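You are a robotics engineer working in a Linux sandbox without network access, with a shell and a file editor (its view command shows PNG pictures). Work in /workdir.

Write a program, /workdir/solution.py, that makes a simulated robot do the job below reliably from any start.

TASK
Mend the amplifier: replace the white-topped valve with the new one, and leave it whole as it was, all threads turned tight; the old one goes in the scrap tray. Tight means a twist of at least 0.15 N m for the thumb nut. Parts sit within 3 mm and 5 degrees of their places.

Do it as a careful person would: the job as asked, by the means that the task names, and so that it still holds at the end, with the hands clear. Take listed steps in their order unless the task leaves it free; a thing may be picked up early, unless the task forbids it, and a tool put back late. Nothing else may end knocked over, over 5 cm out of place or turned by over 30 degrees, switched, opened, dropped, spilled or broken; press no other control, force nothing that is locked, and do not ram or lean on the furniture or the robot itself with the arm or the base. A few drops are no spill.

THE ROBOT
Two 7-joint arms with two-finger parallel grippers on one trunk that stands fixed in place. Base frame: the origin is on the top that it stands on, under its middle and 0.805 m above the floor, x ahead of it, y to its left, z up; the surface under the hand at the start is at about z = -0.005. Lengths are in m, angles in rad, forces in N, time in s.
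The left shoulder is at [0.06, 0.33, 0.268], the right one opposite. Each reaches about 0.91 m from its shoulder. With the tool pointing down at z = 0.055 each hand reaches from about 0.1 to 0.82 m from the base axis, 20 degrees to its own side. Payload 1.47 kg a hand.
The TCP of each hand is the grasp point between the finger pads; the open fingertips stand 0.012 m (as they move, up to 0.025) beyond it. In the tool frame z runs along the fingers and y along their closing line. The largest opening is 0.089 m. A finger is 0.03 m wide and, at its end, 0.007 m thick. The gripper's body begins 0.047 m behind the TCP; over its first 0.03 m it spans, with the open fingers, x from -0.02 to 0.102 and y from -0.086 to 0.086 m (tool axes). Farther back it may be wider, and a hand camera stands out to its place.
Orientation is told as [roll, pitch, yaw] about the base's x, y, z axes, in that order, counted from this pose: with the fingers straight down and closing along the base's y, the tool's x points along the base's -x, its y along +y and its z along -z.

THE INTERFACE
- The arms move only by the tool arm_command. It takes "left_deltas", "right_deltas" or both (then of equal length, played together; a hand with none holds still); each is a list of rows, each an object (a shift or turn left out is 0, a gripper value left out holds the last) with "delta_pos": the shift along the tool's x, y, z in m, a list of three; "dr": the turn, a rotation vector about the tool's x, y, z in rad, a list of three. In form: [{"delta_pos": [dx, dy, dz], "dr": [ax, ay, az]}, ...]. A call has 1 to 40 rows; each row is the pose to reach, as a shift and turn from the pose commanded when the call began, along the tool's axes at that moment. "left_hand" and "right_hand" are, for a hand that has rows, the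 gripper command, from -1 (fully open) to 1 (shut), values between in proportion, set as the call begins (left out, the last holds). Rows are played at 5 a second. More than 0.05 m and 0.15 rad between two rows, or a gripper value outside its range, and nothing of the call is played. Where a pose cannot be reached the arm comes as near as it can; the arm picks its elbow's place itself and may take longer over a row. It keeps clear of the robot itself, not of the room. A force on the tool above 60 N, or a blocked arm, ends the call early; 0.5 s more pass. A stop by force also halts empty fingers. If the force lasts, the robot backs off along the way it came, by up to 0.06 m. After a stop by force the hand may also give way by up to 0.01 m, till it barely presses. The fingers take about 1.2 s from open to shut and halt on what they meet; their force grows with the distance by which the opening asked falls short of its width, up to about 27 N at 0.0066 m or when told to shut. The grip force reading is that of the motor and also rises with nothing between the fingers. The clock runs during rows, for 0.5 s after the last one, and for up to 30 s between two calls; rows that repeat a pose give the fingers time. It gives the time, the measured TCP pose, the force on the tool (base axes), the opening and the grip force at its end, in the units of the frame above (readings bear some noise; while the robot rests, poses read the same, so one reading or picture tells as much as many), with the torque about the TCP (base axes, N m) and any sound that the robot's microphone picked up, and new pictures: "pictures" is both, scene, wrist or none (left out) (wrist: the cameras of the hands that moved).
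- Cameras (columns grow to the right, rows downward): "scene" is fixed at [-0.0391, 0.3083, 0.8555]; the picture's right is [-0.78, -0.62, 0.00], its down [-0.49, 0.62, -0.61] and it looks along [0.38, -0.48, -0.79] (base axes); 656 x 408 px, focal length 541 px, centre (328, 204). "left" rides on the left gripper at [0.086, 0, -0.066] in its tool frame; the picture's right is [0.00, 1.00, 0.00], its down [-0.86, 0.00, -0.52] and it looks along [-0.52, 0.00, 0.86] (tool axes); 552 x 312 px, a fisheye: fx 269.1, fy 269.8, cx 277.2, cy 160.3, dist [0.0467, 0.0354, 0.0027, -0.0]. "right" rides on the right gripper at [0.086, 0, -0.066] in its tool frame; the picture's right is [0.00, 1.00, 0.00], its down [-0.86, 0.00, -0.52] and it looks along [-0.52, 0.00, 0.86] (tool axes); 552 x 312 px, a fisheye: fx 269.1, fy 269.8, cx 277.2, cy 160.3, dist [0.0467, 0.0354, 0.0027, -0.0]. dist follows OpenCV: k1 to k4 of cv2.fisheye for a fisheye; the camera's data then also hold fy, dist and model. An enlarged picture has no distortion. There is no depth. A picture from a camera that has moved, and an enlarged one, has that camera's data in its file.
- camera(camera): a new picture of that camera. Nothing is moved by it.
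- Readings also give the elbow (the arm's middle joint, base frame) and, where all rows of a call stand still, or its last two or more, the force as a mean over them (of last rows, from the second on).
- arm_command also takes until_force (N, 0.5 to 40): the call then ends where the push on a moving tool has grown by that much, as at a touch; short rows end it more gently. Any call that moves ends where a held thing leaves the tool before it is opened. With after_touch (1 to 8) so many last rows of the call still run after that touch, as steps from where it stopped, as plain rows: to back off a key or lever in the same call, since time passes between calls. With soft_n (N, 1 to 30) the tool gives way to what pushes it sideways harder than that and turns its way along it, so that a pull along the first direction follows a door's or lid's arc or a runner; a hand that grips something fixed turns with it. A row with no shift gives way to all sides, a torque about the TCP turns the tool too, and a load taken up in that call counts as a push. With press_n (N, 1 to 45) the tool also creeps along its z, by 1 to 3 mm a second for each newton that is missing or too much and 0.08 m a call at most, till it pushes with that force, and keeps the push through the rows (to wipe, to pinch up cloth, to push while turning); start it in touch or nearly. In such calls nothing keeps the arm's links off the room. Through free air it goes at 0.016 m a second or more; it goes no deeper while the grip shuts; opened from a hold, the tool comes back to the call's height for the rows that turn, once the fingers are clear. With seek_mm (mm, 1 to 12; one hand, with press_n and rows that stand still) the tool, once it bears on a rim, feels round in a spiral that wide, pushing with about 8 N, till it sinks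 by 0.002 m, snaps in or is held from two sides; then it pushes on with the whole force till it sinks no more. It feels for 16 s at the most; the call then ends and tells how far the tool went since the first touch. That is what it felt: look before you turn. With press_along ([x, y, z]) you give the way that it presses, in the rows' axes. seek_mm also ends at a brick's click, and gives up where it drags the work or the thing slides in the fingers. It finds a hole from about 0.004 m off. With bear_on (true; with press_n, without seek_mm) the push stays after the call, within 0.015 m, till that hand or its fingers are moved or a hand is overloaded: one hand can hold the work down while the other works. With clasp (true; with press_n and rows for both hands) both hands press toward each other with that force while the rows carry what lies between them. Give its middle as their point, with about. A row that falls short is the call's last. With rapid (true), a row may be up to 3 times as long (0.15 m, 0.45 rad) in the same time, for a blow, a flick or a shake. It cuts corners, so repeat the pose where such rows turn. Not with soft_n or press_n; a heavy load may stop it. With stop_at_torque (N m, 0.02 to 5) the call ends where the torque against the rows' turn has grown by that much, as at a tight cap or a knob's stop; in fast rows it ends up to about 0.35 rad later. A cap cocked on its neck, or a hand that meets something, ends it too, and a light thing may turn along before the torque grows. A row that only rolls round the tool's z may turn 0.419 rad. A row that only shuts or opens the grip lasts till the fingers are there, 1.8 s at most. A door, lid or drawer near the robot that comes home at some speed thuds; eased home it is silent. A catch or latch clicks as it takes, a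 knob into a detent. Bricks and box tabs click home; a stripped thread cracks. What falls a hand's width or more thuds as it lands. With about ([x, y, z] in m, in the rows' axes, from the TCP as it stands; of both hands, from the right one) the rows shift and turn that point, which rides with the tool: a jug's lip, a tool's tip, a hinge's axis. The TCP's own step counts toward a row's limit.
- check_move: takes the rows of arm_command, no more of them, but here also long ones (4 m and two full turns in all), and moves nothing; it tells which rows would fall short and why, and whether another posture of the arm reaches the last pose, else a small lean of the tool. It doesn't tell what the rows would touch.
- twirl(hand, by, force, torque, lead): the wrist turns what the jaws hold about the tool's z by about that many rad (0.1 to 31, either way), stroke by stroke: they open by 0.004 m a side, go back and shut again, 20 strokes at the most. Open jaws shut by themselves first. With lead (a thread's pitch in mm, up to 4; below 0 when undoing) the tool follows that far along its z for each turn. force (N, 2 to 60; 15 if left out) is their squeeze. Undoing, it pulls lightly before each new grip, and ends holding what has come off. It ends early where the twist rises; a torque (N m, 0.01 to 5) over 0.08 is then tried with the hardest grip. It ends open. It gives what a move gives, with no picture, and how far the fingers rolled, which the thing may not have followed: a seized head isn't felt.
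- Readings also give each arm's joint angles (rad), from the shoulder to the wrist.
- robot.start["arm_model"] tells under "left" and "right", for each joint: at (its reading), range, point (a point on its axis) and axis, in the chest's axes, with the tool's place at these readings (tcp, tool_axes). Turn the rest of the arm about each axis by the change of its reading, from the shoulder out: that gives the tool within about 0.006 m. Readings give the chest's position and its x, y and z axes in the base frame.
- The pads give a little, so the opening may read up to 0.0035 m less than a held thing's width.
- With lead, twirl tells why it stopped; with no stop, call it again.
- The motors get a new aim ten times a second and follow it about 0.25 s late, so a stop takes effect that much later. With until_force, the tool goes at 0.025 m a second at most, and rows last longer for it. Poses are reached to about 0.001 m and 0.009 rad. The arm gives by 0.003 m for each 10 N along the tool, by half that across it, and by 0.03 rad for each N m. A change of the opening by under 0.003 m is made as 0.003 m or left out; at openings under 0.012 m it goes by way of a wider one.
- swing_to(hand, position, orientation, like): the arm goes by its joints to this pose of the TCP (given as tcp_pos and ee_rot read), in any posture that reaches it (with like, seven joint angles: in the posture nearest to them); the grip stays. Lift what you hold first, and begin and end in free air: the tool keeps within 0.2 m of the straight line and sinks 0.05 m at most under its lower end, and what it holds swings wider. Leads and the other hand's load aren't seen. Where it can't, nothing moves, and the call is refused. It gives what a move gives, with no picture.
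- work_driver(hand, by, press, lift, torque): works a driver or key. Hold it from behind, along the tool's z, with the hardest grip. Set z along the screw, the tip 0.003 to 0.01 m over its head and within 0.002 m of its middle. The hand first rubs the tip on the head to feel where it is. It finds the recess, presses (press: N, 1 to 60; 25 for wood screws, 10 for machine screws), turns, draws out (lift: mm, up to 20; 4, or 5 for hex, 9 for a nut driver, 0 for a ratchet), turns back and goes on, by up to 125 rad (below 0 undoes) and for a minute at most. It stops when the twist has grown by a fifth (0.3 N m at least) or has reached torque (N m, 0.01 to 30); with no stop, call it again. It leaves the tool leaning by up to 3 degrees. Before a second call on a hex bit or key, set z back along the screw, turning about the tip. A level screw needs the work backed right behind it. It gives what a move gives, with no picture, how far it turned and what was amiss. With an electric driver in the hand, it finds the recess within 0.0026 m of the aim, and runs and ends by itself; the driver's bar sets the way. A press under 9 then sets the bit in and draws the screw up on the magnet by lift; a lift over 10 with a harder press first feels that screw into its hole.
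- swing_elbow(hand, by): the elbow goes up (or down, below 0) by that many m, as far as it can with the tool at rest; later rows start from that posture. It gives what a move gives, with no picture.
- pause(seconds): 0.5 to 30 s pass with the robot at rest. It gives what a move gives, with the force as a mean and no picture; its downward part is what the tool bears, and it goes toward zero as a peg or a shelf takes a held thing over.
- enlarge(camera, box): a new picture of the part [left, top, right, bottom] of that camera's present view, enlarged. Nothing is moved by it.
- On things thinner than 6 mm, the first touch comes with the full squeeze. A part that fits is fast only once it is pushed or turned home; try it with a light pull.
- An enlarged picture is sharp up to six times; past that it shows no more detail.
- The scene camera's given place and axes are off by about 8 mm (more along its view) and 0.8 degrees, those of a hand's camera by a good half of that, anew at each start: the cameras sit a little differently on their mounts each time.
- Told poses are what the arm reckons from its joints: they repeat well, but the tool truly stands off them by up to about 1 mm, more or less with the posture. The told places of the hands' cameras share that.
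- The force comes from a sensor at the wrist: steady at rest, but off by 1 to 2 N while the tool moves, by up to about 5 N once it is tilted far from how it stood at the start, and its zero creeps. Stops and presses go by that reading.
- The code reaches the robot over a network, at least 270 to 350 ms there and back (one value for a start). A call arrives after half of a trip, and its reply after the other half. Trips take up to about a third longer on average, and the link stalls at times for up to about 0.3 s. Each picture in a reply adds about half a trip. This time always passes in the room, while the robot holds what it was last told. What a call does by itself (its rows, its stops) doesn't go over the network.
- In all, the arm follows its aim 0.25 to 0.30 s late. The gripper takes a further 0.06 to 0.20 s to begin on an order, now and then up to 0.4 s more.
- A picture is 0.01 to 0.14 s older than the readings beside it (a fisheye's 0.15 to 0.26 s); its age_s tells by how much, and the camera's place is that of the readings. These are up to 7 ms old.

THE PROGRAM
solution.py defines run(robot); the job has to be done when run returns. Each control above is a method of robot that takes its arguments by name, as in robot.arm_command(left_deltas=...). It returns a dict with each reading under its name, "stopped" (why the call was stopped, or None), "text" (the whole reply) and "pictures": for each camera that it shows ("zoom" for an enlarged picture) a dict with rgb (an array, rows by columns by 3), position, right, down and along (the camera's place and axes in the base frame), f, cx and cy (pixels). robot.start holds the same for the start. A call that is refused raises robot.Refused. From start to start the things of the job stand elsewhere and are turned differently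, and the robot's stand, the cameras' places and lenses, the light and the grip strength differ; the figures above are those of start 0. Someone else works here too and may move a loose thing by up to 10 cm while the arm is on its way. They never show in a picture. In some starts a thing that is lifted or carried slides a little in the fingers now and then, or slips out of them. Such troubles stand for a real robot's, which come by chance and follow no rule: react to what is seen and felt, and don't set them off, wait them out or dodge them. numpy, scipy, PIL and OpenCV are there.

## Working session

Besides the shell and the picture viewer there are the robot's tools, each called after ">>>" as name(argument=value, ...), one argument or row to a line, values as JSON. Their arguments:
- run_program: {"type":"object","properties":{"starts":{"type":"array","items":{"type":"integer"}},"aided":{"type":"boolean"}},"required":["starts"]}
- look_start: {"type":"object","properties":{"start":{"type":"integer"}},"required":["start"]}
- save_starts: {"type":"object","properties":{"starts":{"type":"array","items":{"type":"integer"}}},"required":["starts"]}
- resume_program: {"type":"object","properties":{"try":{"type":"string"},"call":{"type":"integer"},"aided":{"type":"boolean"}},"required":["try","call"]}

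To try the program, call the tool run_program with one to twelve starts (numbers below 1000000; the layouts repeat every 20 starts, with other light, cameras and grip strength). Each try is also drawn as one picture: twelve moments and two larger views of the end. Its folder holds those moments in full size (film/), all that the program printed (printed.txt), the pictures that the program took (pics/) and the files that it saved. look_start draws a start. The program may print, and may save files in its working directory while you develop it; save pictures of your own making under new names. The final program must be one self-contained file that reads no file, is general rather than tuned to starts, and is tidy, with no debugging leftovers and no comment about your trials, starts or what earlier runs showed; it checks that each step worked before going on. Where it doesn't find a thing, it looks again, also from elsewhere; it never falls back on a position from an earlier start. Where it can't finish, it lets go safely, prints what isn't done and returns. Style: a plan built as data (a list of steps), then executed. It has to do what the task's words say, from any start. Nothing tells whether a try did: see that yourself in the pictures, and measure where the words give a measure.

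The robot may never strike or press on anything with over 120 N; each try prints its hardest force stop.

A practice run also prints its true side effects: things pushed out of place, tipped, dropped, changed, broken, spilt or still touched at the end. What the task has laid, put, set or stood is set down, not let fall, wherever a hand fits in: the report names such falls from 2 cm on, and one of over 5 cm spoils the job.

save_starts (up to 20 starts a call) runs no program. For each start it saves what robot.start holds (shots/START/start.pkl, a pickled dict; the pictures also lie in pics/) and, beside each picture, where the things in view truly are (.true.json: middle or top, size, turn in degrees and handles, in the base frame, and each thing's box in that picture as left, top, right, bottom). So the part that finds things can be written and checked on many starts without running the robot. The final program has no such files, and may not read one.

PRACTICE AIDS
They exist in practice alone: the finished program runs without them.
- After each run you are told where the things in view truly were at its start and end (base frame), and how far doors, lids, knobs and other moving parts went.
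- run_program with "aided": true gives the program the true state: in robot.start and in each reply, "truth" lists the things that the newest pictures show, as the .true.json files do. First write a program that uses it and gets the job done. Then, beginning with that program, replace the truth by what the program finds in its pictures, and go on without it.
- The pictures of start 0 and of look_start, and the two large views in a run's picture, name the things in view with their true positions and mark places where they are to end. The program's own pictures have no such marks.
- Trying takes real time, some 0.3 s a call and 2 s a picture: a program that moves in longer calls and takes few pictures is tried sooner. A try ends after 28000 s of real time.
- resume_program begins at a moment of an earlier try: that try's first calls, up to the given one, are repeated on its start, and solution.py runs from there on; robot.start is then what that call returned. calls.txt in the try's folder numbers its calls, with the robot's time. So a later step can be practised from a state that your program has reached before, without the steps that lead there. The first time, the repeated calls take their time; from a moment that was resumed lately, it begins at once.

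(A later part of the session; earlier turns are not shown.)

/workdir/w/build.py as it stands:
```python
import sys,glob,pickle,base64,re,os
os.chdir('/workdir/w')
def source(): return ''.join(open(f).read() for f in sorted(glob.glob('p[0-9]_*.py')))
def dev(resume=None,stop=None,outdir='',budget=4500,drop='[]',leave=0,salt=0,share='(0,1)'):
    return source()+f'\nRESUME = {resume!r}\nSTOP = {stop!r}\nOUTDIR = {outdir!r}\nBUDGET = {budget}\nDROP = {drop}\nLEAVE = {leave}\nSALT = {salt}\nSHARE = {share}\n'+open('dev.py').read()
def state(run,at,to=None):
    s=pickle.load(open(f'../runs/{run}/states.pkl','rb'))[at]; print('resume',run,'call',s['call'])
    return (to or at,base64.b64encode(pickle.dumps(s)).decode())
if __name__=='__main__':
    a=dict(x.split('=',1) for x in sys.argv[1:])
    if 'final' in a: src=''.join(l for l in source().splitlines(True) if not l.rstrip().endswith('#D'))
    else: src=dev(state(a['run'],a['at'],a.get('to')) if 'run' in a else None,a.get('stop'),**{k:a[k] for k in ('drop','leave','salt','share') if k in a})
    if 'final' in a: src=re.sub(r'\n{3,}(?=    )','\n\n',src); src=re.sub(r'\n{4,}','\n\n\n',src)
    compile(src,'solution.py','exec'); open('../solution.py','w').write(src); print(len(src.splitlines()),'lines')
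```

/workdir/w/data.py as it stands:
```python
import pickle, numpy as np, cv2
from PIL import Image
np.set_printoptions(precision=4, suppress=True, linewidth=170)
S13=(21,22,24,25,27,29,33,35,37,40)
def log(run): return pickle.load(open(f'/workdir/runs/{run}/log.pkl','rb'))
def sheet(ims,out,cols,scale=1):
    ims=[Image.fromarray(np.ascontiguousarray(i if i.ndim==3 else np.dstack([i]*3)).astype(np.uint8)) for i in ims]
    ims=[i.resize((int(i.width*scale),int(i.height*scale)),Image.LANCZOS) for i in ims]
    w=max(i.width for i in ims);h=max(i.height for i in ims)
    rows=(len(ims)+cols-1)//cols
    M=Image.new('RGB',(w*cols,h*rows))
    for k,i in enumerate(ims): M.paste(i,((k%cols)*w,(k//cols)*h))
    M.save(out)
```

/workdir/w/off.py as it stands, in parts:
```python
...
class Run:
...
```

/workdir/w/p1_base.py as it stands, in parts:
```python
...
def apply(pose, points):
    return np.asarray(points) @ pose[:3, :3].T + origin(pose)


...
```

```bash
cd /workdir && cat > w/moves.py <<'E'
import sys; sys.path.insert(0,'/workdir/w')
from off import *
import glob
for d in sorted(glob.glob('/workdir/runs/'+sys.argv[1])):
    try: r=Run(d.split('/')[-1])
    except Exception: continue
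    last={}; gripped={}; tcp=None; closed=[]
    for n,k,x in r.log:
        if 'left_tcp_pos' in x:
            tcp=np.array(x['left_tcp_pos'])
            if x['left_grip_force']>8: closed.append((x['n'],tcp))
        for t in x.get('truth') or []:
            if 'centre' not in t: continue
            p=np.array(t['centre']); nm=t['name']
            if nm=='thumb nut':
                known=last.setdefault(nm,[])
                if len(known)>=2 and min(norm(p-q) for q in known)>0.015 and all(norm(p-c)>0.04 for _,c in closed): print(d[14:],nm,x['n'],apply(inv(r.amp),p).round(3),t.get('tilt'))
                known.append(p); continue
            if nm in last:
                m,q,yaw=last[nm]
                if norm(p-q)>0.015 and all(norm(q-c)>0.08 for i,c in closed if i>=m-3): print(d[14:],nm,m,x['n'],apply(inv(r.amp),q).round(3),apply(inv(r.amp),p).round(3),round(norm((p-q)[:2]),3),yaw,t.get('yaw'),t.get('tilt'))
            last[nm]=(x['n'],p,t.get('yaw'))
E
python3 w/moves.py '01[4-9]*'
```

```text
014_start115 guitar slide 0 0 [0.266 0.119 0.502] [0.266 0.178 0.502] 0.058 -93.0 -90.0 0
014_start115 guitar slide 0 0 [0.266 0.178 0.502] [0.326 0.12  0.502] 0.083 -90.0 -93.0 0
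014_start115 guitar slide 0 1 [0.326 0.12  0.502] [0.266 0.119 0.502] 0.06 -93.0 -93.0 0
014_start115 guitar slide 1 1 [0.266 0.119 0.502] [0.266 0.178 0.502] 0.058 -93.0 -90.0 0
014_start115 guitar slide 1 1 [0.266 0.178 0.502] [0.326 0.12  0.502] 0.083 -90.0 -93.0 0
014_start115 guitar slide 1 2 [0.326 0.12  0.502] [0.266 0.119 0.502] 0.06 -93.0 -93.0 0
014_start115 guitar slide 2 2 [0.266 0.119 0.502] [0.266 0.178 0.502] 0.058 -93.0 -90.0 0
014_start115 guitar slide 2 2 [0.266 0.178 0.502] [0.326 0.12  0.502] 0.083 -90.0 -93.0 0
014_start115 guitar slide 2 3 [0.326 0.12  0.502] [0.266 0.119 0.502] 0.06 -93.0 -93.0 0
014_start115 guitar slide 3 3 [0.266 0.119 0.502] [0.266 0.178 0.502] 0.058 -93.0 -90.0 0
014_start115 guitar slide 3 3 [0.266 0.178 0.502] [0.326 0.12  0.502] 0.083 -90.0 -93.0 0
014_start115 guitar slide 3 4 [0.326 0.12  0.502] [0.266 0.119 0.502] 0.06 -93.0 -93.0 0
014_start115 guitar slide 4 4 [0.266 0.119 0.502] [0.266 0.178 0.502] 0.058 -93.0 -90.0 0
014_start115 guitar slide 4 5 [0.266 0.178 0.502] [0.266 0.119 0.502] 0.058 -90.0 -93.0 0
014_start115 guitar slide 5 5 [0.266 0.119 0.502] [0.266 0.178 0.502] 0.058 -93.0 -90.0 0
014_start115 guitar slide 5 6 [0.266 0.178 0.502] [0.266 0.119 0.502] 0.058 -90.0 -93.0 0
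014_start115 guitar slide 6 6 [0.266 0.119 0.502] [0.266 0.178 0.502] 0.058 -93.0 -90.0 0
014_start115 guitar slide 6 7 [0.266 0.178 0.502] [0.266 0.119 0.502] 0.058 -90.0 -93.0 0
014_start115 guitar slide 131 131 [0.266 0.119 0.502] [0.266 0.178 0.502] 0.058 -93.0 -90.0 0
014_start115 guitar slide 131 132 [0.266 0.178 0.502] [0.266 0.119 0.502] 0.058 -90.0 -93.0 0
014_start119 guitar slide 0 0 [0.264 0.361 0.501] [0.323 0.363 0.501] 0.059 -87.0 -86.0 0
014_start119 guitar slide 0 1 [0.323 0.363 0.501] [0.264 0.361 0.501] 0.059 -86.0 -87.0 0
014_start119 guitar slide 1 1 [0.264 0.361 0.501] [0.323 0.363 0.501] 0.059 -87.0 -86.0 0
014_start119 guitar slide 1 2 [0.323 0.363 0.501] [0.264 0.361 0.501] 0.059 -86.0 -87.0 0
015_start120 thumb nut 69 [0.075 0.21  0.006] 0
015_start123 guitar slide 0 0 [0.265 0.122 0.501] [0.265 0.18  0.501] 0.058 -94.0 -91.0 0
015_start123 guitar slide 0 0 [0.265 0.18  0.501] [0.325 0.122 0.501] 0.083 -91.0 -94.0 0
015_start123 guitar slide 0 1 [0.325 0.122 0.501] [0.265 0.122 0.501] 0.06 -94.0 -94.0 0
015_start123 guitar slide 1 1 [0.265 0.122 0.501] [0.265 0.18  0.501] 0.058 -94.0 -91.0 0
015_start123 guitar slide 1 1 [0.265 0.18  0.501] [0.325 0.122 0.501] 0.083 -91.0 -94.0 0
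015_start123 guitar slide 1 1 [0.325 0.122 0.501] [0.324 0.18  0.501] 0.058 -94.0 -93.0 0
015_start123 guitar slide 1 2 [0.324 0.18  0.501] [0.265 0.122 0.501] 0.083 -93.0 -94.0 0
015_start123 guitar slide 2 2 [0.265 0.122 0.501] [0.265 0.18  0.501] 0.058 -94.0 -91.0 0
015_start123 guitar slide 2 2 [0.265 0.18  0.501] [0.325 0.122 0.501] 0.083 -91.0 -94.0 0
015_start123 guitar slide 2 3 [0.325 0.122 0.501] [0.265 0.122 0.501] 0.06 -94.0 -94.0 0
015_start123 guitar slide 3 3 [0.265 0.122 0.501] [0.265 0.18  0.501] 0.058 -94.0 -91.0 0
015_start123 guitar slide 3 3 [0.265 0.18  0.501] [0.325 0.122 0.501] 0.083 -91.0 -94.0 0
015_start123 guitar slide 3 4 [0.325 0.122 0.501] [0.265 0.122 0.501] 0.06 -94.0 -94.0 0
015_start123 guitar slide 4 4 [0.265 0.122 0.501] [0.265 0.18  0.501] 0.058 -94.0 -91.0 0
015_start123 guitar slide 4 5 [0.265 0.18  0.501] [0.265 0.122 0.501] 0.058 -91.0 -94.0 0
015_start123 guitar slide 5 5 [0.265 0.122 0.501] [0.265 0.18  0.501] 0.058 -94.0 -91.0 0
015_start123 guitar slide 5 5 [0.265 0.18  0.501] [0.325 0.122 0.501] 0.083 -91.0 -94.0 0
015_start123 guitar slide 5 6 [0.325 0.122 0.501] [0.265 0.122 0.501] 0.06 -94.0 -94.0 0
015_start123 guitar slide 6 6 [0.265 0.122 0.501] [0.265 0.18  0.501] 0.058 -94.0 -91.0 0
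015_start123 guitar slide 6 7 [0.265 0.18  0.501] [0.265 0.122 0.501] 0.058 -91.0 -94.0 0
015_start123 guitar slide 7 7 [0.265 0.122 0.501] [0.265 0.18  0.501] 0.058 -94.0 -91.0 0
015_start123 guitar slide 7 8 [0.265 0.18  0.501] [0.265 0.122 0.501] 0.058 -91.0 -94.0 0
015_start123 guitar slide 8 8 [0.265 0.122 0.501] [0.265 0.18  0.501] 0.058 -94.0 -91.0 0
015_start123 guitar slide 8 9 [0.265 0.18  0.501] [0.265 0.122 0.501] 0.058 -91.0 -94.0 0
015_start123 guitar slide 9 9 [0.265 0.122 0.501] [0.265 0.18  0.501] 0.058 -94.0 -91.0 0
015_start123 guitar slide 9 10 [0.265 0.18  0.501] [0.265 0.122 0.501] 0.058 -91.0 -94.0 0
015_start123 guitar slide 10 10 [0.265 0.122 0.501] [0.265 0.18  0.501] 0.058 -94.0 -91.0 0
015_start123 guitar slide 10 11 [0.265 0.18  0.501] [0.265 0.122 0.501] 0.058 -91.0 -94.0 0
015_start123 guitar slide 11 11 [0.265 0.122 0.501] [0.265 0.18  0.501] 0.058 -94.0 -91.0 0
015_start123 guitar slide 11 12 [0.265 0.18  0.501] [0.265 0.122 0.501] 0.058 -91.0 -94.0 0
015_start123 guitar slide 12 12 [0.265 0.122 0.501] [0.265 0.18  0.501] 0.058 -94.0 -91.0 0
015_start123 guitar slide 12 13 [0.265 0.18  0.501] [0.265 0.122 0.501] 0.058 -91.0 -94.0 0
015_start123 guitar slide 13 13 [0.265 0.122 0.501] [0.265 0.18  0.501] 0.058 -94.0 -91.0 0
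015_start123 guitar slide 13 14 [0.265 0.18  0.501] [0.265 0.122 0.501] 0.058 -91.0 -94.0 0
015_start123 guitar slide 14 14 [0.265 0.122 0.501] [0.265 0.18  0.501] 0.058 -94.0 -91.0 0
015_start123 guitar slide 14 15 [0.265 0.18  0.501] [0.265 0.122 0.501] 0.058 -91.0 -94.0 0
015_start123 guitar slide 15 15 [0.265 0.122 0.501] [0.265 0.18  0.501] 0.058 -94.0 -91.0 0
015_start123 guitar slide 15 16 [0.265 0.18  0.501] [0.265 0.122 0.501] 0.058 -91.0 -94.0 0
015_start123 guitar slide 16 16 [0.265 0.122 0.501] [0.265 0.18  0.501] 0.058 -94.0 -91.0 0
015_start123 guitar slide 16 17 [0.265 0.18  0.501] [0.265 0.122 0.501] 0.058 -91.0 -94.0 0
015_start123 guitar slide 27 27 [0.265 0.122 0.501] [0.265 0.18  0.501] 0.058 -94.0 -91.0 0
015_start123 guitar slide 27 28 [0.265 0.18  0.501] [0.265 0.122 0.501] 0.058 -91.0 -94.0 0
015_start123 guitar slide 28 28 [0.265 0.122 0.501] [0.265 0.18  0.501] 0.058 -94.0 -91.0 0
015_start123 guitar slide 28 29 [0.265 0.18  0.501] [0.265 0.122 0.501] 0.058 -91.0 -94.0 0
015_start123 guitar slide 29 29 [0.265 0.122 0.501] [0.265 0.18  0.501] 0.058 -94.0 -91.0 0
015_start123 guitar slide 29 30 [0.265 0.18  0.501] [0.265 0.122 0.501] 0.058 -91.0 -94.0 0
015_start123 guitar slide 30 30 [0.265 0.122 0.501] [0.265 0.18  0.501] 0.058 -94.0 -91.0 0
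015_start123 guitar slide 30 31 [0.265 0.18  0.501] [0.265 0.122 0.501] 0.058 -91.0 -94.0 0
015_start123 guitar slide 65 65 [0.265 0.122 0.501] [0.265 0.18  0.501] 0.058 -94.0 -91.0 0
015_start123 guitar slide 65 107 [0.265 0.18  0.501] [0.265 0.122 0.501] 0.058 -91.0 -94.0 0
015_start123 guitar slide 107 107 [0.265 0.122 0.501] [0.265 0.18  0.501] 0.058 -94.0 -91.0 0
015_start123 guitar slide 107 108 [0.265 0.18  0.501] [0.265 0.122 0.501] 0.058 -91.0 -94.0 0
015_start123 guitar slide 108 108 [0.265 0.122 0.501] [0.265 0.18  0.501] 0.058 -94.0 -91.0 0
015_start123 guitar slide 108 109 [0.265 0.18  0.501] [0.265 0.122 0.501] 0.058 -91.0 -94.0 0
015_start127 nine-volt battery 178 178 [-0.108  0.705  0.003] [-0.058  0.741  0.003] 0.061 -85.0 -85.0 0
015_start127 nine-volt battery 178 179 [-0.058  0.741  0.003] [-0.108  0.705  0.003] 0.061 -85.0 -85.0 0
015_start127 nine-volt battery 179 179 [-0.108  0.705  0.003] [-0.058  0.741  0.003] 0.061 -85.0 -85.0 0
015_start127 nine-volt battery 179 180 [-0.058  0.741  0.003] [-0.108  0.705  0.003] 0.061 -85.0 -85.0 0
015_start127 nine-volt battery 180 180 [-0.108  0.705  0.003] [-0.058  0.741  0.003] 0.061 -85.0 -85.0 0
015_start127 nine-volt battery 180 181 [-0.058  0.741  0.003] [-0.108  0.705  0.003] 0.061 -85.0 -85.0 0
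015_start127 nine-volt battery 181 181 [-0.108  0.705  0.003] [-0.058  0.741  0.003] 0.061 -85.0 -85.0 0
015_start127 nine-volt battery 181 185 [-0.058  0.741  0.003] [-0.108  0.705  0.003] 0.061 -85.0 -85.0 0
015_start127 nine-volt battery 185 185 [-0.108  0.705  0.003] [-0.058  0.741  0.003] 0.061 -85.0 -85.0 0
015_start127 nine-volt battery 185 186 [-0.058  0.741  0.003] [-0.108  0.705  0.003] 0.061 -85.0 -85.0 0
015_start127 nine-volt battery 186 186 [-0.108  0.705  0.003] [-0.058  0.741  0.003] 0.061 -85.0 -85.0 0
015_start127 nine-volt battery 186 187 [-0.058  0.741  0.003] [-0.108  0.705  0.003] 0.061 -85.0 -85.0 0
015_start127 nine-volt battery 187 187 [-0.108  0.705  0.003] [-0.058  0.741  0.003] 0.061 -85.0 -85.0 0
015_start127 nine-volt battery 187 188 [-0.058  0.741  0.003] [-0.108  0.705  0.003] 0.061 -85.0 -85.0 0
015_start127 nine-volt battery 188 188 [-0.108  0.705  0.003] [-0.058  0.741  0.003] 0.061 -85.0 -85.0 0
015_start127 nine-volt battery 188 189 [-0.058  0.741  0.003] [-0.108  0.705  0.003] 0.061 -85.0 -85.0 0
015_start127 nine-volt battery 189 189 [-0.108  0.705  0.003] [-0.058  0.741  0.003] 0.061 -85.0 -85.0 0
015_start127 nine-volt battery 189 190 [-0.058  0.741  0.003] [-0.108  0.705  0.003] 0.061 -85.0 -85.0 0
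015_start127 nine-volt battery 190 190 [-0.108  0.705  0.003] [-0.058  0.741  0.003] 0.061 -85.0 -85.0 0
015_start127 nine-volt battery 190 191 [-0.058  0.741  0.003] [-0.108  0.705  0.003] 0.061 -85.0 -85.0 0
015_start127 nine-volt battery 191 191 [-0.108  0.705  0.003] [-0.058  0.741  0.003] 0.061 -85.0 -85.0 0
015_start127 nine-volt battery 191 192 [-0.058  0.741  0.003] [-0.108  0.705  0.003] 0.061 -85.0 -85.0 0
015_start127 nine-volt battery 192 192 [-0.108  0.705  0.003] [-0.058  0.741  0.003] 0.061 -85.0 -85.0 0
015_start127 nine-volt battery 192 193 [-0.058  0.741  0.003] [-0.108  0.705  0.003] 0.061 -85.0 -85.0 0
015_start127 nine-volt battery 193 193 [-0.108  0.705  0.003] [-0.058  0.741  0.003] 0.061 -85.0 -85.0 0
015_start127 nine-volt battery 193 194 [-0.058  0.741  0.003] [-0.108  0.705  0.003] 0.061 -85.0 -85.0 0
015_start127 nine-volt battery 194 194 [-0.108  0.705  0.003] [-0.058  0.741  0.003] 0.061 -85.0 -85.0 0
015_start127 nine-volt battery 194 195 [-0.058  0.741  0.003] [-0.108  0.705  0.003] 0.061 -85.0 -85.0 0
015_start127 nine-volt battery 195 195 [-0.108  0.705  0.003] [-0.058  0.741  0.003] 0.061 -85.0 -85.0 0
015_start127 nine-volt battery 195 196 [-0.058  0.741  0.003] [-0.108  0.705  0.003] 0.061 -85.0 -85.0 0
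015_start127 nine-volt battery 196 196 [-0.108  0.705  0.003] [-0.058  0.741  0.003] 0.061 -85.0 -85.0 0
015_start127 nine-volt battery 196 197 [-0.058  0.741  0.003] [-0.108  0.705  0.003] 0.061 -85.0 -85.0 0
015_start127 nine-volt battery 197 197 [-0.108  0.705  0.003] [-0.058  0.741  0.003] 0.061 -85.0 -85.0 0
015_start127 nine-volt battery 197 198 [-0.058  0.741  0.003] [-0.108  0.705  0.003] 0.061 -85.0 -85.0 0
015_start127 nine-volt battery 198 198 [-0.108  0.705  0.003] [-0.058  0.741  0.003] 0.061 -85.0 -85.0 0
015_start127 nine-volt battery 198 199 [-0.058  0.741  0.003] [-0.108  0.705  0.003] 0.061 -85.0 -85.0 0
015_start127 nine-volt battery 199 199 [-0.108  0.705  0.003] [-0.058  0.741  0.003] 0.061 -85.0 -85.0 0
016_start121 guitar slide 0 0 [0.266 0.12  0.5  ] [0.265 0.177 0.5  ] 0.057 -97.0 -94.0 0
016_start121 guitar slide 0 0 [0.265 0.177 0.5  ] [0.263 0.24  0.5  ] 0.063 -94.0 -94.0 0
016_start121 guitar slide 0 0 [0.263 0.24  0.5  ] [0.326 0.12  0.5  ] 0.136 -94.0 -98.0 0
016_start121 guitar slide 0 0 [0.326 0.12  0.5  ] [0.264 0.299 0.5  ] 0.189 -98.0 -98.0 0
016_start121 guitar slide 0 0 [0.264 0.299 0.5  ] [0.325 0.178 0.5  ] 0.135 -98.0 -96.0 0
016_start121 guitar slide 0 1 [0.325 0.178 0.5  ] [0.266 0.12  0.5  ] 0.083 -96.0 -97.0 0
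016_start121 guitar slide 1 1 [0.266 0.12  0.5  ] [0.265 0.177 0.5  ] 0.057 -97.0 -94.0 0
016_start121 guitar slide 1 1 [0.265 0.177 0.5  ] [0.263 0.24  0.5  ] 0.063 -94.0 -94.0 0
016_start121 guitar slide 1 1 [0.263 0.24  0.5  ] [0.326 0.12  0.5  ] 0.136 -94.0 -98.0 0
016_start121 guitar slide 1 1 [0.326 0.12  0.5  ] [0.264 0.299 0.5  ] 0.189 -98.0 -98.0 0
016_start121 guitar slide 1 1 [0.264 0.299 0.5  ] [0.325 0.178 0.5  ] 0.135 -98.0 -96.0 0
016_start121 guitar slide 1 1 [0.325 0.178 0.5  ] [0.325 0.239 0.5  ] 0.061 -96.0 -98.0 0
016_start121 guitar slide 1 1 [0.325 0.239 0.5  ] [0.264 0.359 0.5  ] 0.134 -98.0 -97.0 0
016_start121 guitar slide 1 2 [0.264 0.359 0.5  ] [0.266 0.12  0.5  ] 0.239 -97.0 -97.0 0
016_start121 guitar slide 2 2 [0.266 0.12  0.5  ] [0.265 0.177 0.5  ] 0.057 -97.0 -94.0 0
016_start121 guitar slide 2 2 [0.265 0.177 0.5  ] [0.263 0.24  0.5  ] 0.063 -94.0 -94.0 0
016_start121 guitar slide 2 2 [0.263 0.24  0.5  ] [0.326 0.12  0.5  ] 0.136 -94.0 -98.0 0
016_start121 guitar slide 2 2 [0.326 0.12  0.5  ] [0.325 0.178 0.5  ] 0.058 -98.0 -96.0 0
016_start121 guitar slide 2 3 [0.325 0.178 0.5  ] [0.266 0.12  0.5  ] 0.083 -96.0 -97.0 0
016_start121 guitar slide 3 3 [0.266 0.12  0.5  ] [0.265 0.177 0.5  ] 0.057 -97.0 -94.0 0
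016_start121 guitar slide 3 3 [0.265 0.177 0.5  ] [0.263 0.24  0.5  ] 0.063 -94.0 -94.0 0
016_start121 guitar slide 3 3 [0.263 0.24  0.5  ] [0.326 0.12  0.5  ] 0.136 -94.0 -98.0 0
016_start121 guitar slide 3 3 [0.326 0.12  0.5  ] [0.325 0.178 0.5  ] 0.058 -98.0 -96.0 0
016_start121 guitar slide 3 4 [0.325 0.178 0.5  ] [0.266 0.12  0.5  ] 0.083 -96.0 -97.0 0
016_start121 guitar slide 4 4 [0.266 0.12  0.5  ] [0.265 0.177 0.5  ] 0.057 -97.0 -94.0 0
016_start121 guitar slide 4 5 [0.265 0.177 0.5  ] [0.266 0.12  0.5  ] 0.057 -94.0 -97.0 0
016_start121 guitar slide 5 5 [0.266 0.12  0.5  ] [0.265 0.177 0.5  ] 0.057 -97.0 -94.0 0
016_start121 guitar slide 5 6 [0.265 0.177 0.5  ] [0.266 0.12  0.5  ] 0.057 -94.0 -97.0 0
016_start121 guitar slide 6 6 [0.266 0.12  0.5  ] [0.265 0.177 0.5  ] 0.057 -97.0 -94.0 0
016_start121 guitar slide 6 7 [0.265 0.177 0.5  ] [0.266 0.12  0.5  ] 0.057 -94.0 -97.0 0
016_start121 guitar slide 7 7 [0.266 0.12  0.5  ] [0.265 0.177 0.5  ] 0.057 -97.0 -94.0 0
016_start121 guitar slide 7 8 [0.265 0.177 0.5  ] [0.266 0.12  0.5  ] 0.057 -94.0 -97.0 0
016_start121 guitar slide 8 8 [0.266 0.12  0.5  ] [0.265 0.177 0.5  ] 0.057 -97.0 -94.0 0
016_start121 guitar slide 8 9 [0.265 0.177 0.5  ] [0.266 0.12  0.5  ] 0.057 -94.0 -97.0 0
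016_start121 guitar slide 9 9 [0.266 0.12  0.5  ] [0.265 0.177 0.5  ] 0.057 -97.0 -94.0 0
016_start121 guitar slide 9 10 [0.265 0.177 0.5  ] [0.266 0.12  0.5  ] 0.057 -94.0 -97.0 0
016_start121 guitar slide 10 10 [0.266 0.12  0.5  ] [0.265 0.177 0.5  ] 0.057 -97.0 -94.0 0
016_start121 guitar slide 10 11 [0.265 0.177 0.5  ] [0.266 0.12  0.5  ] 0.057 -94.0 -97.0 0
016_start121 guitar slide 11 11 [0.266 0.12  0.5  ] [0.265 0.177 0.5  ] 0.057 -97.0 -94.0 0
016_start121 guitar slide 11 12 [0.265 0.177 0.5  ] [0.266 0.12  0.5  ] 0.057 -94.0 -97.0 0
016_start121 guitar slide 12 12 [0.266 0.12  0.5  ] [0.265 0.177 0.5  ] 0.057 -97.0 -94.0 0
016_start121 guitar slide 12 13 [0.265 0.177 0.5  ] [0.266 0.12  0.5  ] 0.057 -94.0 -97.0 0
016_start121 guitar slide 13 13 [0.266 0.12  0.5  ] [0.265 0.177 0.5  ] 0.057 -97.0 -94.0 0
016_start121 guitar slide 13 14 [0.265 0.177 0.5  ] [0.266 0.12  0.5  ] 0.057 -94.0 -97.0 0
016_start121 guitar slide 14 14 [0.266 0.12  0.5  ] [0.265 0.177 0.5  ] 0.057 -97.0 -94.0 0
< truncated lines 162-8263 >
...e 272 273 [0.324 0.178 0.501] [0.263 0.24  0.501] 0.087 -89.0 -86.0 0
019_start150 guitar slide 273 273 [0.263 0.24  0.501] [0.266 0.178 0.501] 0.062 -86.0 -87.0 0
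019_start150 guitar slide 273 273 [0.266 0.178 0.501] [0.266 0.12  0.501] 0.058 -87.0 -90.0 0
019_start150 guitar slide 273 273 [0.266 0.12  0.501] [0.324 0.178 0.501] 0.082 -90.0 -89.0 0
019_start150 guitar slide 273 274 [0.324 0.178 0.501] [0.263 0.24  0.501] 0.087 -89.0 -86.0 0
019_start150 guitar slide 274 274 [0.263 0.24  0.501] [0.266 0.178 0.501] 0.062 -86.0 -87.0 0
019_start150 guitar slide 274 274 [0.266 0.178 0.501] [0.266 0.12  0.501] 0.058 -87.0 -90.0 0
019_start150 guitar slide 274 274 [0.266 0.12  0.501] [0.324 0.178 0.501] 0.082 -90.0 -89.0 0
019_start150 guitar slide 274 275 [0.324 0.178 0.501] [0.263 0.24  0.501] 0.087 -89.0 -86.0 0
019_start150 guitar slide 275 275 [0.263 0.24  0.501] [0.266 0.178 0.501] 0.062 -86.0 -87.0 0
019_start150 guitar slide 275 275 [0.266 0.178 0.501] [0.266 0.12  0.501] 0.058 -87.0 -90.0 0
019_start150 guitar slide 275 275 [0.266 0.12  0.501] [0.324 0.178 0.501] 0.082 -90.0 -89.0 0
019_start150 guitar slide 275 276 [0.324 0.178 0.501] [0.263 0.24  0.501] 0.087 -89.0 -86.0 0
019_start150 guitar slide 276 276 [0.263 0.24  0.501] [0.266 0.178 0.501] 0.062 -86.0 -87.0 0
019_start150 guitar slide 276 276 [0.266 0.178 0.501] [0.266 0.12  0.501] 0.058 -87.0 -90.0 0
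019_start150 guitar slide 276 277 [0.266 0.12  0.501] [0.263 0.24  0.501] 0.12 -90.0 -86.0 0
019_start150 guitar slide 277 277 [0.263 0.24  0.501] [0.266 0.178 0.501] 0.062 -86.0 -87.0 0
019_start150 guitar slide 277 277 [0.266 0.178 0.501] [0.266 0.12  0.501] 0.058 -87.0 -90.0 0
019_start150 guitar slide 277 278 [0.266 0.12  0.501] [0.263 0.24  0.501] 0.12 -90.0 -86.0 0
019_start150 guitar slide 278 278 [0.263 0.24  0.501] [0.266 0.178 0.501] 0.062 -86.0 -87.0 0
019_start150 guitar slide 278 278 [0.266 0.178 0.501] [0.266 0.12  0.501] 0.058 -87.0 -90.0 0
019_start150 guitar slide 278 279 [0.266 0.12  0.501] [0.263 0.24  0.501] 0.12 -90.0 -86.0 0
019_start150 guitar slide 279 279 [0.263 0.24  0.501] [0.266 0.178 0.501] 0.062 -86.0 -87.0 0
019_start150 guitar slide 279 279 [0.266 0.178 0.501] [0.266 0.12  0.501] 0.058 -87.0 -90.0 0
019_start150 guitar slide 279 280 [0.266 0.12  0.501] [0.263 0.24  0.501] 0.12 -90.0 -86.0 0
019_start150 guitar slide 280 280 [0.263 0.24  0.501] [0.266 0.178 0.501] 0.062 -86.0 -87.0 0
019_start150 guitar slide 280 280 [0.266 0.178 0.501] [0.266 0.12  0.501] 0.058 -87.0 -90.0 0
019_start150 guitar slide 280 281 [0.266 0.12  0.501] [0.263 0.24  0.501] 0.12 -90.0 -86.0 0
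019_start150 guitar slide 281 281 [0.263 0.24  0.501] [0.266 0.178 0.501] 0.062 -86.0 -87.0 0
019_start150 guitar slide 281 281 [0.266 0.178 0.501] [0.266 0.12  0.501] 0.058 -87.0 -90.0 0
019_start150 guitar slide 281 282 [0.266 0.12  0.501] [0.263 0.24  0.501] 0.12 -90.0 -86.0 0
019_start150 guitar slide 282 282 [0.263 0.24  0.501] [0.266 0.178 0.501] 0.062 -86.0 -87.0 0
019_start150 guitar slide 282 282 [0.266 0.178 0.501] [0.266 0.12  0.501] 0.058 -87.0 -90.0 0
019_start150 guitar slide 282 283 [0.266 0.12  0.501] [0.263 0.24  0.501] 0.12 -90.0 -86.0 0
019_start150 guitar slide 283 283 [0.263 0.24  0.501] [0.266 0.178 0.501] 0.062 -86.0 -87.0 0
019_start150 guitar slide 283 283 [0.266 0.178 0.501] [0.266 0.12  0.501] 0.058 -87.0 -90.0 0
019_start150 guitar slide 283 284 [0.266 0.12  0.501] [0.263 0.24  0.501] 0.12 -90.0 -86.0 0
019_start150 guitar slide 284 284 [0.263 0.24  0.501] [0.266 0.178 0.501] 0.062 -86.0 -87.0 0
019_start150 guitar slide 284 284 [0.266 0.178 0.501] [0.266 0.12  0.501] 0.058 -87.0 -90.0 0
019_start150 guitar slide 284 302 [0.266 0.12  0.501] [0.263 0.24  0.501] 0.12 -90.0 -86.0 0
019_start150 guitar slide 302 302 [0.263 0.24  0.501] [0.266 0.178 0.501] 0.062 -86.0 -87.0 0
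019_start150 guitar slide 302 303 [0.266 0.178 0.501] [0.263 0.24  0.501] 0.062 -87.0 -86.0 0
019_start150 guitar slide 303 311 [0.263 0.24  0.501] [0.266 0.12  0.501] 0.12 -86.0 -90.0 0
019_start150 guitar slide 311 311 [0.266 0.12  0.501] [0.266 0.178 0.501] 0.058 -90.0 -87.0 0
019_start150 guitar slide 311 312 [0.266 0.178 0.501] [0.266 0.12  0.501] 0.058 -87.0 -90.0 0
019_start150 guitar slide 313 313 [0.266 0.12  0.501] [0.266 0.178 0.501] 0.058 -90.0 -87.0 0
019_start150 guitar slide 313 325 [0.266 0.178 0.501] [0.266 0.12  0.501] 0.058 -87.0 -90.0 0
019_start150 guitar slide 339 339 [0.266 0.12  0.501] [0.266 0.178 0.501] 0.058 -90.0 -87.0 0
019_start150 guitar slide 339 340 [0.266 0.178 0.501] [0.266 0.12  0.501] 0.058 -87.0 -90.0 0
019_start150 guitar slide 341 341 [0.266 0.12  0.501] [0.266 0.178 0.501] 0.058 -90.0 -87.0 0
019_start150 guitar slide 341 342 [0.266 0.178 0.501] [0.266 0.12  0.501] 0.058 -87.0 -90.0 0
019_start150 guitar slide 342 342 [0.266 0.12  0.501] [0.266 0.178 0.501] 0.058 -90.0 -87.0 0
019_start150 guitar slide 343 343 [0.266 0.178 0.501] [0.263 0.24  0.501] 0.062 -87.0 -86.0 0
019_start150 guitar slide 343 344 [0.263 0.24  0.501] [0.266 0.178 0.501] 0.062 -86.0 -87.0 0
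019_start150 guitar slide 344 356 [0.266 0.178 0.501] [0.266 0.12  0.501] 0.058 -87.0 -90.0 0
019_start150 guitar slide 393 393 [0.266 0.12  0.501] [0.266 0.178 0.501] 0.058 -90.0 -87.0 0
019_start150 guitar slide 393 394 [0.266 0.178 0.501] [0.266 0.12  0.501] 0.058 -87.0 -90.0 0
019_start150 guitar slide 394 394 [0.266 0.12  0.501] [0.266 0.178 0.501] 0.058 -90.0 -87.0 0
019_start150 guitar slide 394 395 [0.266 0.178 0.501] [0.266 0.12  0.501] 0.058 -87.0 -90.0 0
019_start150 guitar slide 395 395 [0.266 0.12  0.501] [0.266 0.178 0.501] 0.058 -90.0 -87.0 0
019_start150 guitar slide 395 396 [0.266 0.178 0.501] [0.266 0.12  0.501] 0.058 -87.0 -90.0 0
019_start150 guitar slide 396 396 [0.266 0.12  0.501] [0.266 0.178 0.501] 0.058 -90.0 -87.0 0
019_start150 guitar slide 396 397 [0.266 0.178 0.501] [0.266 0.12  0.501] 0.058 -87.0 -90.0 0
019_start150 guitar slide 397 397 [0.266 0.12  0.501] [0.266 0.178 0.501] 0.058 -90.0 -87.0 0
019_start150 guitar slide 397 410 [0.266 0.178 0.501] [0.266 0.12  0.501] 0.058 -87.0 -90.0 0
019_start150 guitar slide 411 411 [0.266 0.12  0.501] [0.266 0.178 0.501] 0.058 -90.0 -87.0 0
019_start150 guitar slide 411 412 [0.266 0.178 0.501] [0.266 0.12  0.501] 0.058 -87.0 -90.0 0
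019_start150 guitar slide 412 412 [0.266 0.12  0.501] [0.266 0.178 0.501] 0.058 -90.0 -87.0 0
019_start150 guitar slide 412 413 [0.266 0.178 0.501] [0.266 0.12  0.501] 0.058 -87.0 -90.0 0
019_start150 guitar slide 416 416 [0.266 0.12  0.501] [0.266 0.178 0.501] 0.058 -90.0 -87.0 0
019_start150 guitar slide 416 417 [0.266 0.178 0.501] [0.266 0.12  0.501] 0.058 -87.0 -90.0 0
019_start150 guitar slide 418 419 [0.266 0.12  0.501] [0.263 0.24  0.501] 0.12 -90.0 -86.0 0
019_start150 guitar slide 419 441 [0.263 0.24  0.501] [0.266 0.12  0.501] 0.12 -86.0 -90.0 0
019_start150 guitar slide 442 442 [0.266 0.12  0.501] [0.266 0.178 0.501] 0.058 -90.0 -87.0 0
019_start150 guitar slide 442 443 [0.266 0.178 0.501] [0.266 0.12  0.501] 0.058 -87.0 -90.0 0
019_start150 guitar slide 443 443 [0.266 0.12  0.501] [0.266 0.178 0.501] 0.058 -90.0 -87.0 0
019_start150 guitar slide 443 444 [0.266 0.178 0.501] [0.266 0.12  0.501] 0.058 -87.0 -90.0 0
019_start150 guitar slide 490 490 [0.266 0.12  0.501] [0.266 0.178 0.501] 0.058 -90.0 -87.0 0
019_start150 guitar slide 490 491 [0.266 0.178 0.501] [0.266 0.12  0.501] 0.058 -87.0 -90.0 0
019_start150 guitar slide 491 491 [0.266 0.12  0.501] [0.266 0.178 0.501] 0.058 -90.0 -87.0 0
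019_start150 guitar slide 491 492 [0.266 0.178 0.501] [0.266 0.12  0.501] 0.058 -87.0 -90.0 0
019_start150 guitar slide 506 506 [0.266 0.12  0.501] [0.266 0.178 0.501] 0.058 -90.0 -87.0 0
019_start150 guitar slide 506 507 [0.266 0.178 0.501] [0.266 0.12  0.501] 0.058 -87.0 -90.0 0
019_start150 guitar slide 507 507 [0.266 0.12  0.501] [0.266 0.178 0.501] 0.058 -90.0 -87.0 0
019_start150 guitar slide 507 508 [0.266 0.178 0.501] [0.266 0.12  0.501] 0.058 -87.0 -90.0 0
019_start150 guitar slide 508 508 [0.266 0.12  0.501] [0.266 0.178 0.501] 0.058 -90.0 -87.0 0
019_start150 guitar slide 508 509 [0.266 0.178 0.501] [0.266 0.12  0.501] 0.058 -87.0 -90.0 0
019_start150 guitar slide 518 518 [0.266 0.12  0.501] [0.266 0.178 0.501] 0.058 -90.0 -87.0 0
019_start150 guitar slide 518 519 [0.266 0.178 0.501] [0.266 0.12  0.501] 0.058 -87.0 -90.0 0
019_start150 guitar slide 519 519 [0.266 0.12  0.501] [0.266 0.178 0.501] 0.058 -90.0 -87.0 0
019_start150 guitar slide 519 520 [0.266 0.178 0.501] [0.266 0.12  0.501] 0.058 -87.0 -90.0 0
019_start150 guitar slide 520 520 [0.266 0.12  0.501] [0.266 0.178 0.501] 0.058 -90.0 -87.0 0
019_start150 guitar slide 520 521 [0.266 0.178 0.501] [0.266 0.12  0.501] 0.058 -87.0 -90.0 0
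019_start150 guitar slide 521 521 [0.266 0.12  0.501] [0.266 0.178 0.501] 0.058 -90.0 -87.0 0
019_start150 guitar slide 521 522 [0.266 0.178 0.501] [0.266 0.12  0.501] 0.058 -87.0 -90.0 0
019_start150 guitar slide 523 523 [0.266 0.12  0.501] [0.266 0.178 0.501] 0.058 -90.0 -87.0 0
019_start150 guitar slide 523 524 [0.266 0.178 0.501] [0.266 0.12  0.501] 0.058 -87.0 -90.0 0
019_start150 guitar slide 524 524 [0.266 0.12  0.501] [0.266 0.178 0.501] 0.058 -90.0 -87.0 0
019_start150 guitar slide 524 525 [0.266 0.178 0.501] [0.266 0.12  0.501] 0.058 -87.0 -90.0 0
019_start150 guitar slide 525 525 [0.266 0.12  0.501] [0.266 0.178 0.501] 0.058 -90.0 -87.0 0
019_start150 guitar slide 525 526 [0.266 0.178 0.501] [0.266 0.12  0.501] 0.058 -87.0 -90.0 0
019_start150 guitar slide 564 564 [0.266 0.12  0.501] [0.266 0.178 0.501] 0.058 -90.0 -87.0 0
019_start150 guitar slide 564 565 [0.266 0.178 0.501] [0.266 0.12  0.501] 0.058 -87.0 -90.0 0
019_start150 guitar slide 565 565 [0.266 0.12  0.501] [0.266 0.178 0.501] 0.058 -90.0 -87.0 0
019_start150 guitar slide 565 574 [0.266 0.178 0.501] [0.266 0.12  0.501] 0.058 -87.0 -90.0 0
019_start150 guitar slide 574 574 [0.266 0.12  0.501] [0.266 0.178 0.501] 0.058 -90.0 -87.0 0
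019_start150 guitar slide 574 574 [0.266 0.178 0.501] [0.263 0.24  0.501] 0.062 -87.0 -86.0 0
019_start150 guitar slide 574 574 [0.263 0.24  0.501] [0.326 0.12  0.501] 0.136 -86.0 -90.0 0
019_start150 guitar slide 574 574 [0.326 0.12  0.501] [0.324 0.178 0.501] 0.058 -90.0 -89.0 0
019_start155 guitar slide 138 138 [0.325 0.18  0.501] [0.326 0.122 0.501] 0.058 -92.0 -93.0 0
019_start155 guitar slide 138 139 [0.326 0.122 0.501] [0.325 0.18  0.501] 0.058 -93.0 -92.0 0
019_start155 guitar slide 139 139 [0.325 0.18  0.501] [0.326 0.122 0.501] 0.058 -92.0 -93.0 0
019_start155 guitar slide 139 140 [0.326 0.122 0.501] [0.325 0.18  0.501] 0.058 -93.0 -92.0 0
019_start155 guitar slide 140 140 [0.325 0.18  0.501] [0.326 0.122 0.501] 0.058 -92.0 -93.0 0
019_start155 guitar slide 140 141 [0.326 0.122 0.501] [0.325 0.18  0.501] 0.058 -93.0 -92.0 0
019_start155 guitar slide 141 141 [0.325 0.18  0.501] [0.326 0.122 0.501] 0.058 -92.0 -93.0 0
019_start155 guitar slide 141 142 [0.326 0.122 0.501] [0.325 0.18  0.501] 0.058 -93.0 -92.0 0
019_start155 guitar slide 142 142 [0.325 0.18  0.501] [0.326 0.122 0.501] 0.058 -92.0 -93.0 0
019_start155 guitar slide 142 143 [0.326 0.122 0.501] [0.325 0.18  0.501] 0.058 -93.0 -92.0 0
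019_start155 guitar slide 143 143 [0.325 0.18  0.501] [0.326 0.122 0.501] 0.058 -92.0 -93.0 0
019_start155 guitar slide 143 144 [0.326 0.122 0.501] [0.325 0.18  0.501] 0.058 -93.0 -92.0 0
019_start155 guitar slide 144 144 [0.325 0.18  0.501] [0.326 0.122 0.501] 0.058 -92.0 -93.0 0
019_start155 guitar slide 144 145 [0.326 0.122 0.501] [0.325 0.18  0.501] 0.058 -93.0 -92.0 0
019_start155 guitar slide 145 145 [0.325 0.18  0.501] [0.326 0.122 0.501] 0.058 -92.0 -93.0 0
019_start155 guitar slide 145 169 [0.326 0.122 0.501] [0.325 0.18  0.501] 0.058 -93.0 -92.0 0
019_start155 guitar slide 169 169 [0.325 0.18  0.501] [0.326 0.122 0.501] 0.058 -92.0 -93.0 0
019_start155 guitar slide 169 170 [0.326 0.122 0.501] [0.325 0.18  0.501] 0.058 -93.0 -92.0 0
019_start155 guitar slide 170 170 [0.325 0.18  0.501] [0.326 0.122 0.501] 0.058 -92.0 -93.0 0
019_start155 guitar slide 170 171 [0.326 0.122 0.501] [0.325 0.18  0.501] 0.058 -93.0 -92.0 0
019_start155 guitar slide 171 171 [0.325 0.18  0.501] [0.326 0.122 0.501] 0.058 -92.0 -93.0 0
019_start155 guitar slide 171 172 [0.326 0.122 0.501] [0.325 0.18  0.501] 0.058 -93.0 -92.0 0
019_start155 guitar slide 172 172 [0.325 0.18  0.501] [0.326 0.122 0.501] 0.058 -92.0 -93.0 0
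019_start155 guitar slide 172 173 [0.326 0.122 0.501] [0.325 0.18  0.501] 0.058 -93.0 -92.0 0
019_start155 guitar slide 173 173 [0.325 0.18  0.501] [0.326 0.122 0.501] 0.058 -92.0 -93.0 0
019_start155 guitar slide 173 174 [0.326 0.122 0.501] [0.325 0.18  0.501] 0.058 -93.0 -92.0 0
019_start155 guitar slide 174 174 [0.325 0.18  0.501] [0.326 0.122 0.501] 0.058 -92.0 -93.0 0
019_start155 guitar slide 174 175 [0.326 0.122 0.501] [0.325 0.18  0.501] 0.058 -93.0 -92.0 0
019_start155 guitar slide 175 175 [0.325 0.18  0.501] [0.326 0.122 0.501] 0.058 -92.0 -93.0 0
019_start155 guitar slide 175 176 [0.326 0.122 0.501] [0.325 0.18  0.501] 0.058 -93.0 -92.0 0
019_start155 guitar slide 176 176 [0.325 0.18  0.501] [0.326 0.122 0.501] 0.058 -92.0 -93.0 0
019_start155 guitar slide 176 177 [0.326 0.122 0.501] [0.325 0.18  0.501] 0.058 -93.0 -92.0 0
019_start155 guitar slide 177 177 [0.325 0.18  0.501] [0.326 0.122 0.501] 0.058 -92.0 -93.0 0
019_start155 guitar slide 177 178 [0.326 0.122 0.501] [0.325 0.18  0.501] 0.058 -93.0 -92.0 0
019_start155 guitar slide 245 245 [0.325 0.18  0.501] [0.326 0.122 0.501] 0.058 -92.0 -93.0 0
019_start155 guitar slide 245 246 [0.326 0.122 0.501] [0.325 0.18  0.501] 0.058 -93.0 -92.0 0
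019_start155 guitar slide 247 247 [0.325 0.18  0.501] [0.326 0.122 0.501] 0.058 -92.0 -93.0 0
019_start155 guitar slide 247 248 [0.326 0.122 0.501] [0.325 0.18  0.501] 0.058 -93.0 -92.0 0
019_start155 guitar slide 248 248 [0.325 0.18  0.501] [0.326 0.122 0.501] 0.058 -92.0 -93.0 0
019_start155 guitar slide 248 249 [0.326 0.122 0.501] [0.325 0.18  0.501] 0.058 -93.0 -92.0 0
019_start155 guitar slide 249 249 [0.325 0.18  0.501] [0.326 0.122 0.501] 0.058 -92.0 -93.0 0
019_start155 guitar slide 249 250 [0.326 0.122 0.501] [0.325 0.18  0.501] 0.058 -93.0 -92.0 0
019_start155 guitar slide 250 250 [0.325 0.18  0.501] [0.326 0.122 0.501] 0.058 -92.0 -93.0 0
019_start155 guitar slide 250 251 [0.326 0.122 0.501] [0.325 0.18  0.501] 0.058 -93.0 -92.0 0
019_start155 guitar slide 251 251 [0.325 0.18  0.501] [0.326 0.122 0.501] 0.058 -92.0 -93.0 0
019_start155 guitar slide 251 252 [0.326 0.122 0.501] [0.325 0.18  0.501] 0.058 -93.0 -92.0 0
019_start155 guitar slide 252 252 [0.325 0.18  0.501] [0.326 0.122 0.501] 0.058 -92.0 -93.0 0
019_start155 guitar slide 252 253 [0.326 0.122 0.501] [0.325 0.18  0.501] 0.058 -93.0 -92.0 0
019_start155 valve cage 360 361 [-0.     0.18   0.045] [-0.054  0.173  0.045] 0.054 -3.0 -2.0 0
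019_start155 guitar slide 575 575 [0.325 0.18  0.501] [0.326 0.122 0.501] 0.058 -92.0 -93.0 0
```

```bash
cd /workdir && sed -i "s/if 'centre' not in t: continue/if 'centre' not in t or not any(w in t['name'] for w in ('valve','keeper','thumb','amplifier')): continue/" w/moves.py && python3 w/moves.py '01[4-9]*' | head -14
```

```text
015_start120 thumb nut 69 [0.075 0.21  0.006] 0
016_start126 new valve 181 182 [-0.064 -0.254  0.01 ] [-0.05  -0.307  0.01 ] 0.055 72.0 -180.0 90
016_start126 new valve 182 183 [-0.05  -0.307  0.01 ] [-0.024 -0.362  0.01 ] 0.06 -180.0 -1.0 90
017_start121 thumb nut 132 [0.027 0.306 0.007] 0
017_start121 white-topped valve 196 197 [-0.023 -0.15   0.249] [ 0.019 -0.305  0.161] 0.161 -37.0 57.0 78
019_start142 keeper bar 212 251 [0.02  0.18  0.095] [0.027 0.245 0.063] 0.066 -2.0 -78.0 41
019_start142 keeper bar 333 334 [0.027 0.245 0.063] [0.098 0.257 0.016] 0.073 -78.0 -28.0 19
019_start145 thumb nut 80 [0.082 0.223 0.007] 0
019_start155 valve cage 360 361 [-0.     0.18   0.045] [-0.054  0.173  0.045] 0.054 -3.0 -2.0 0
```

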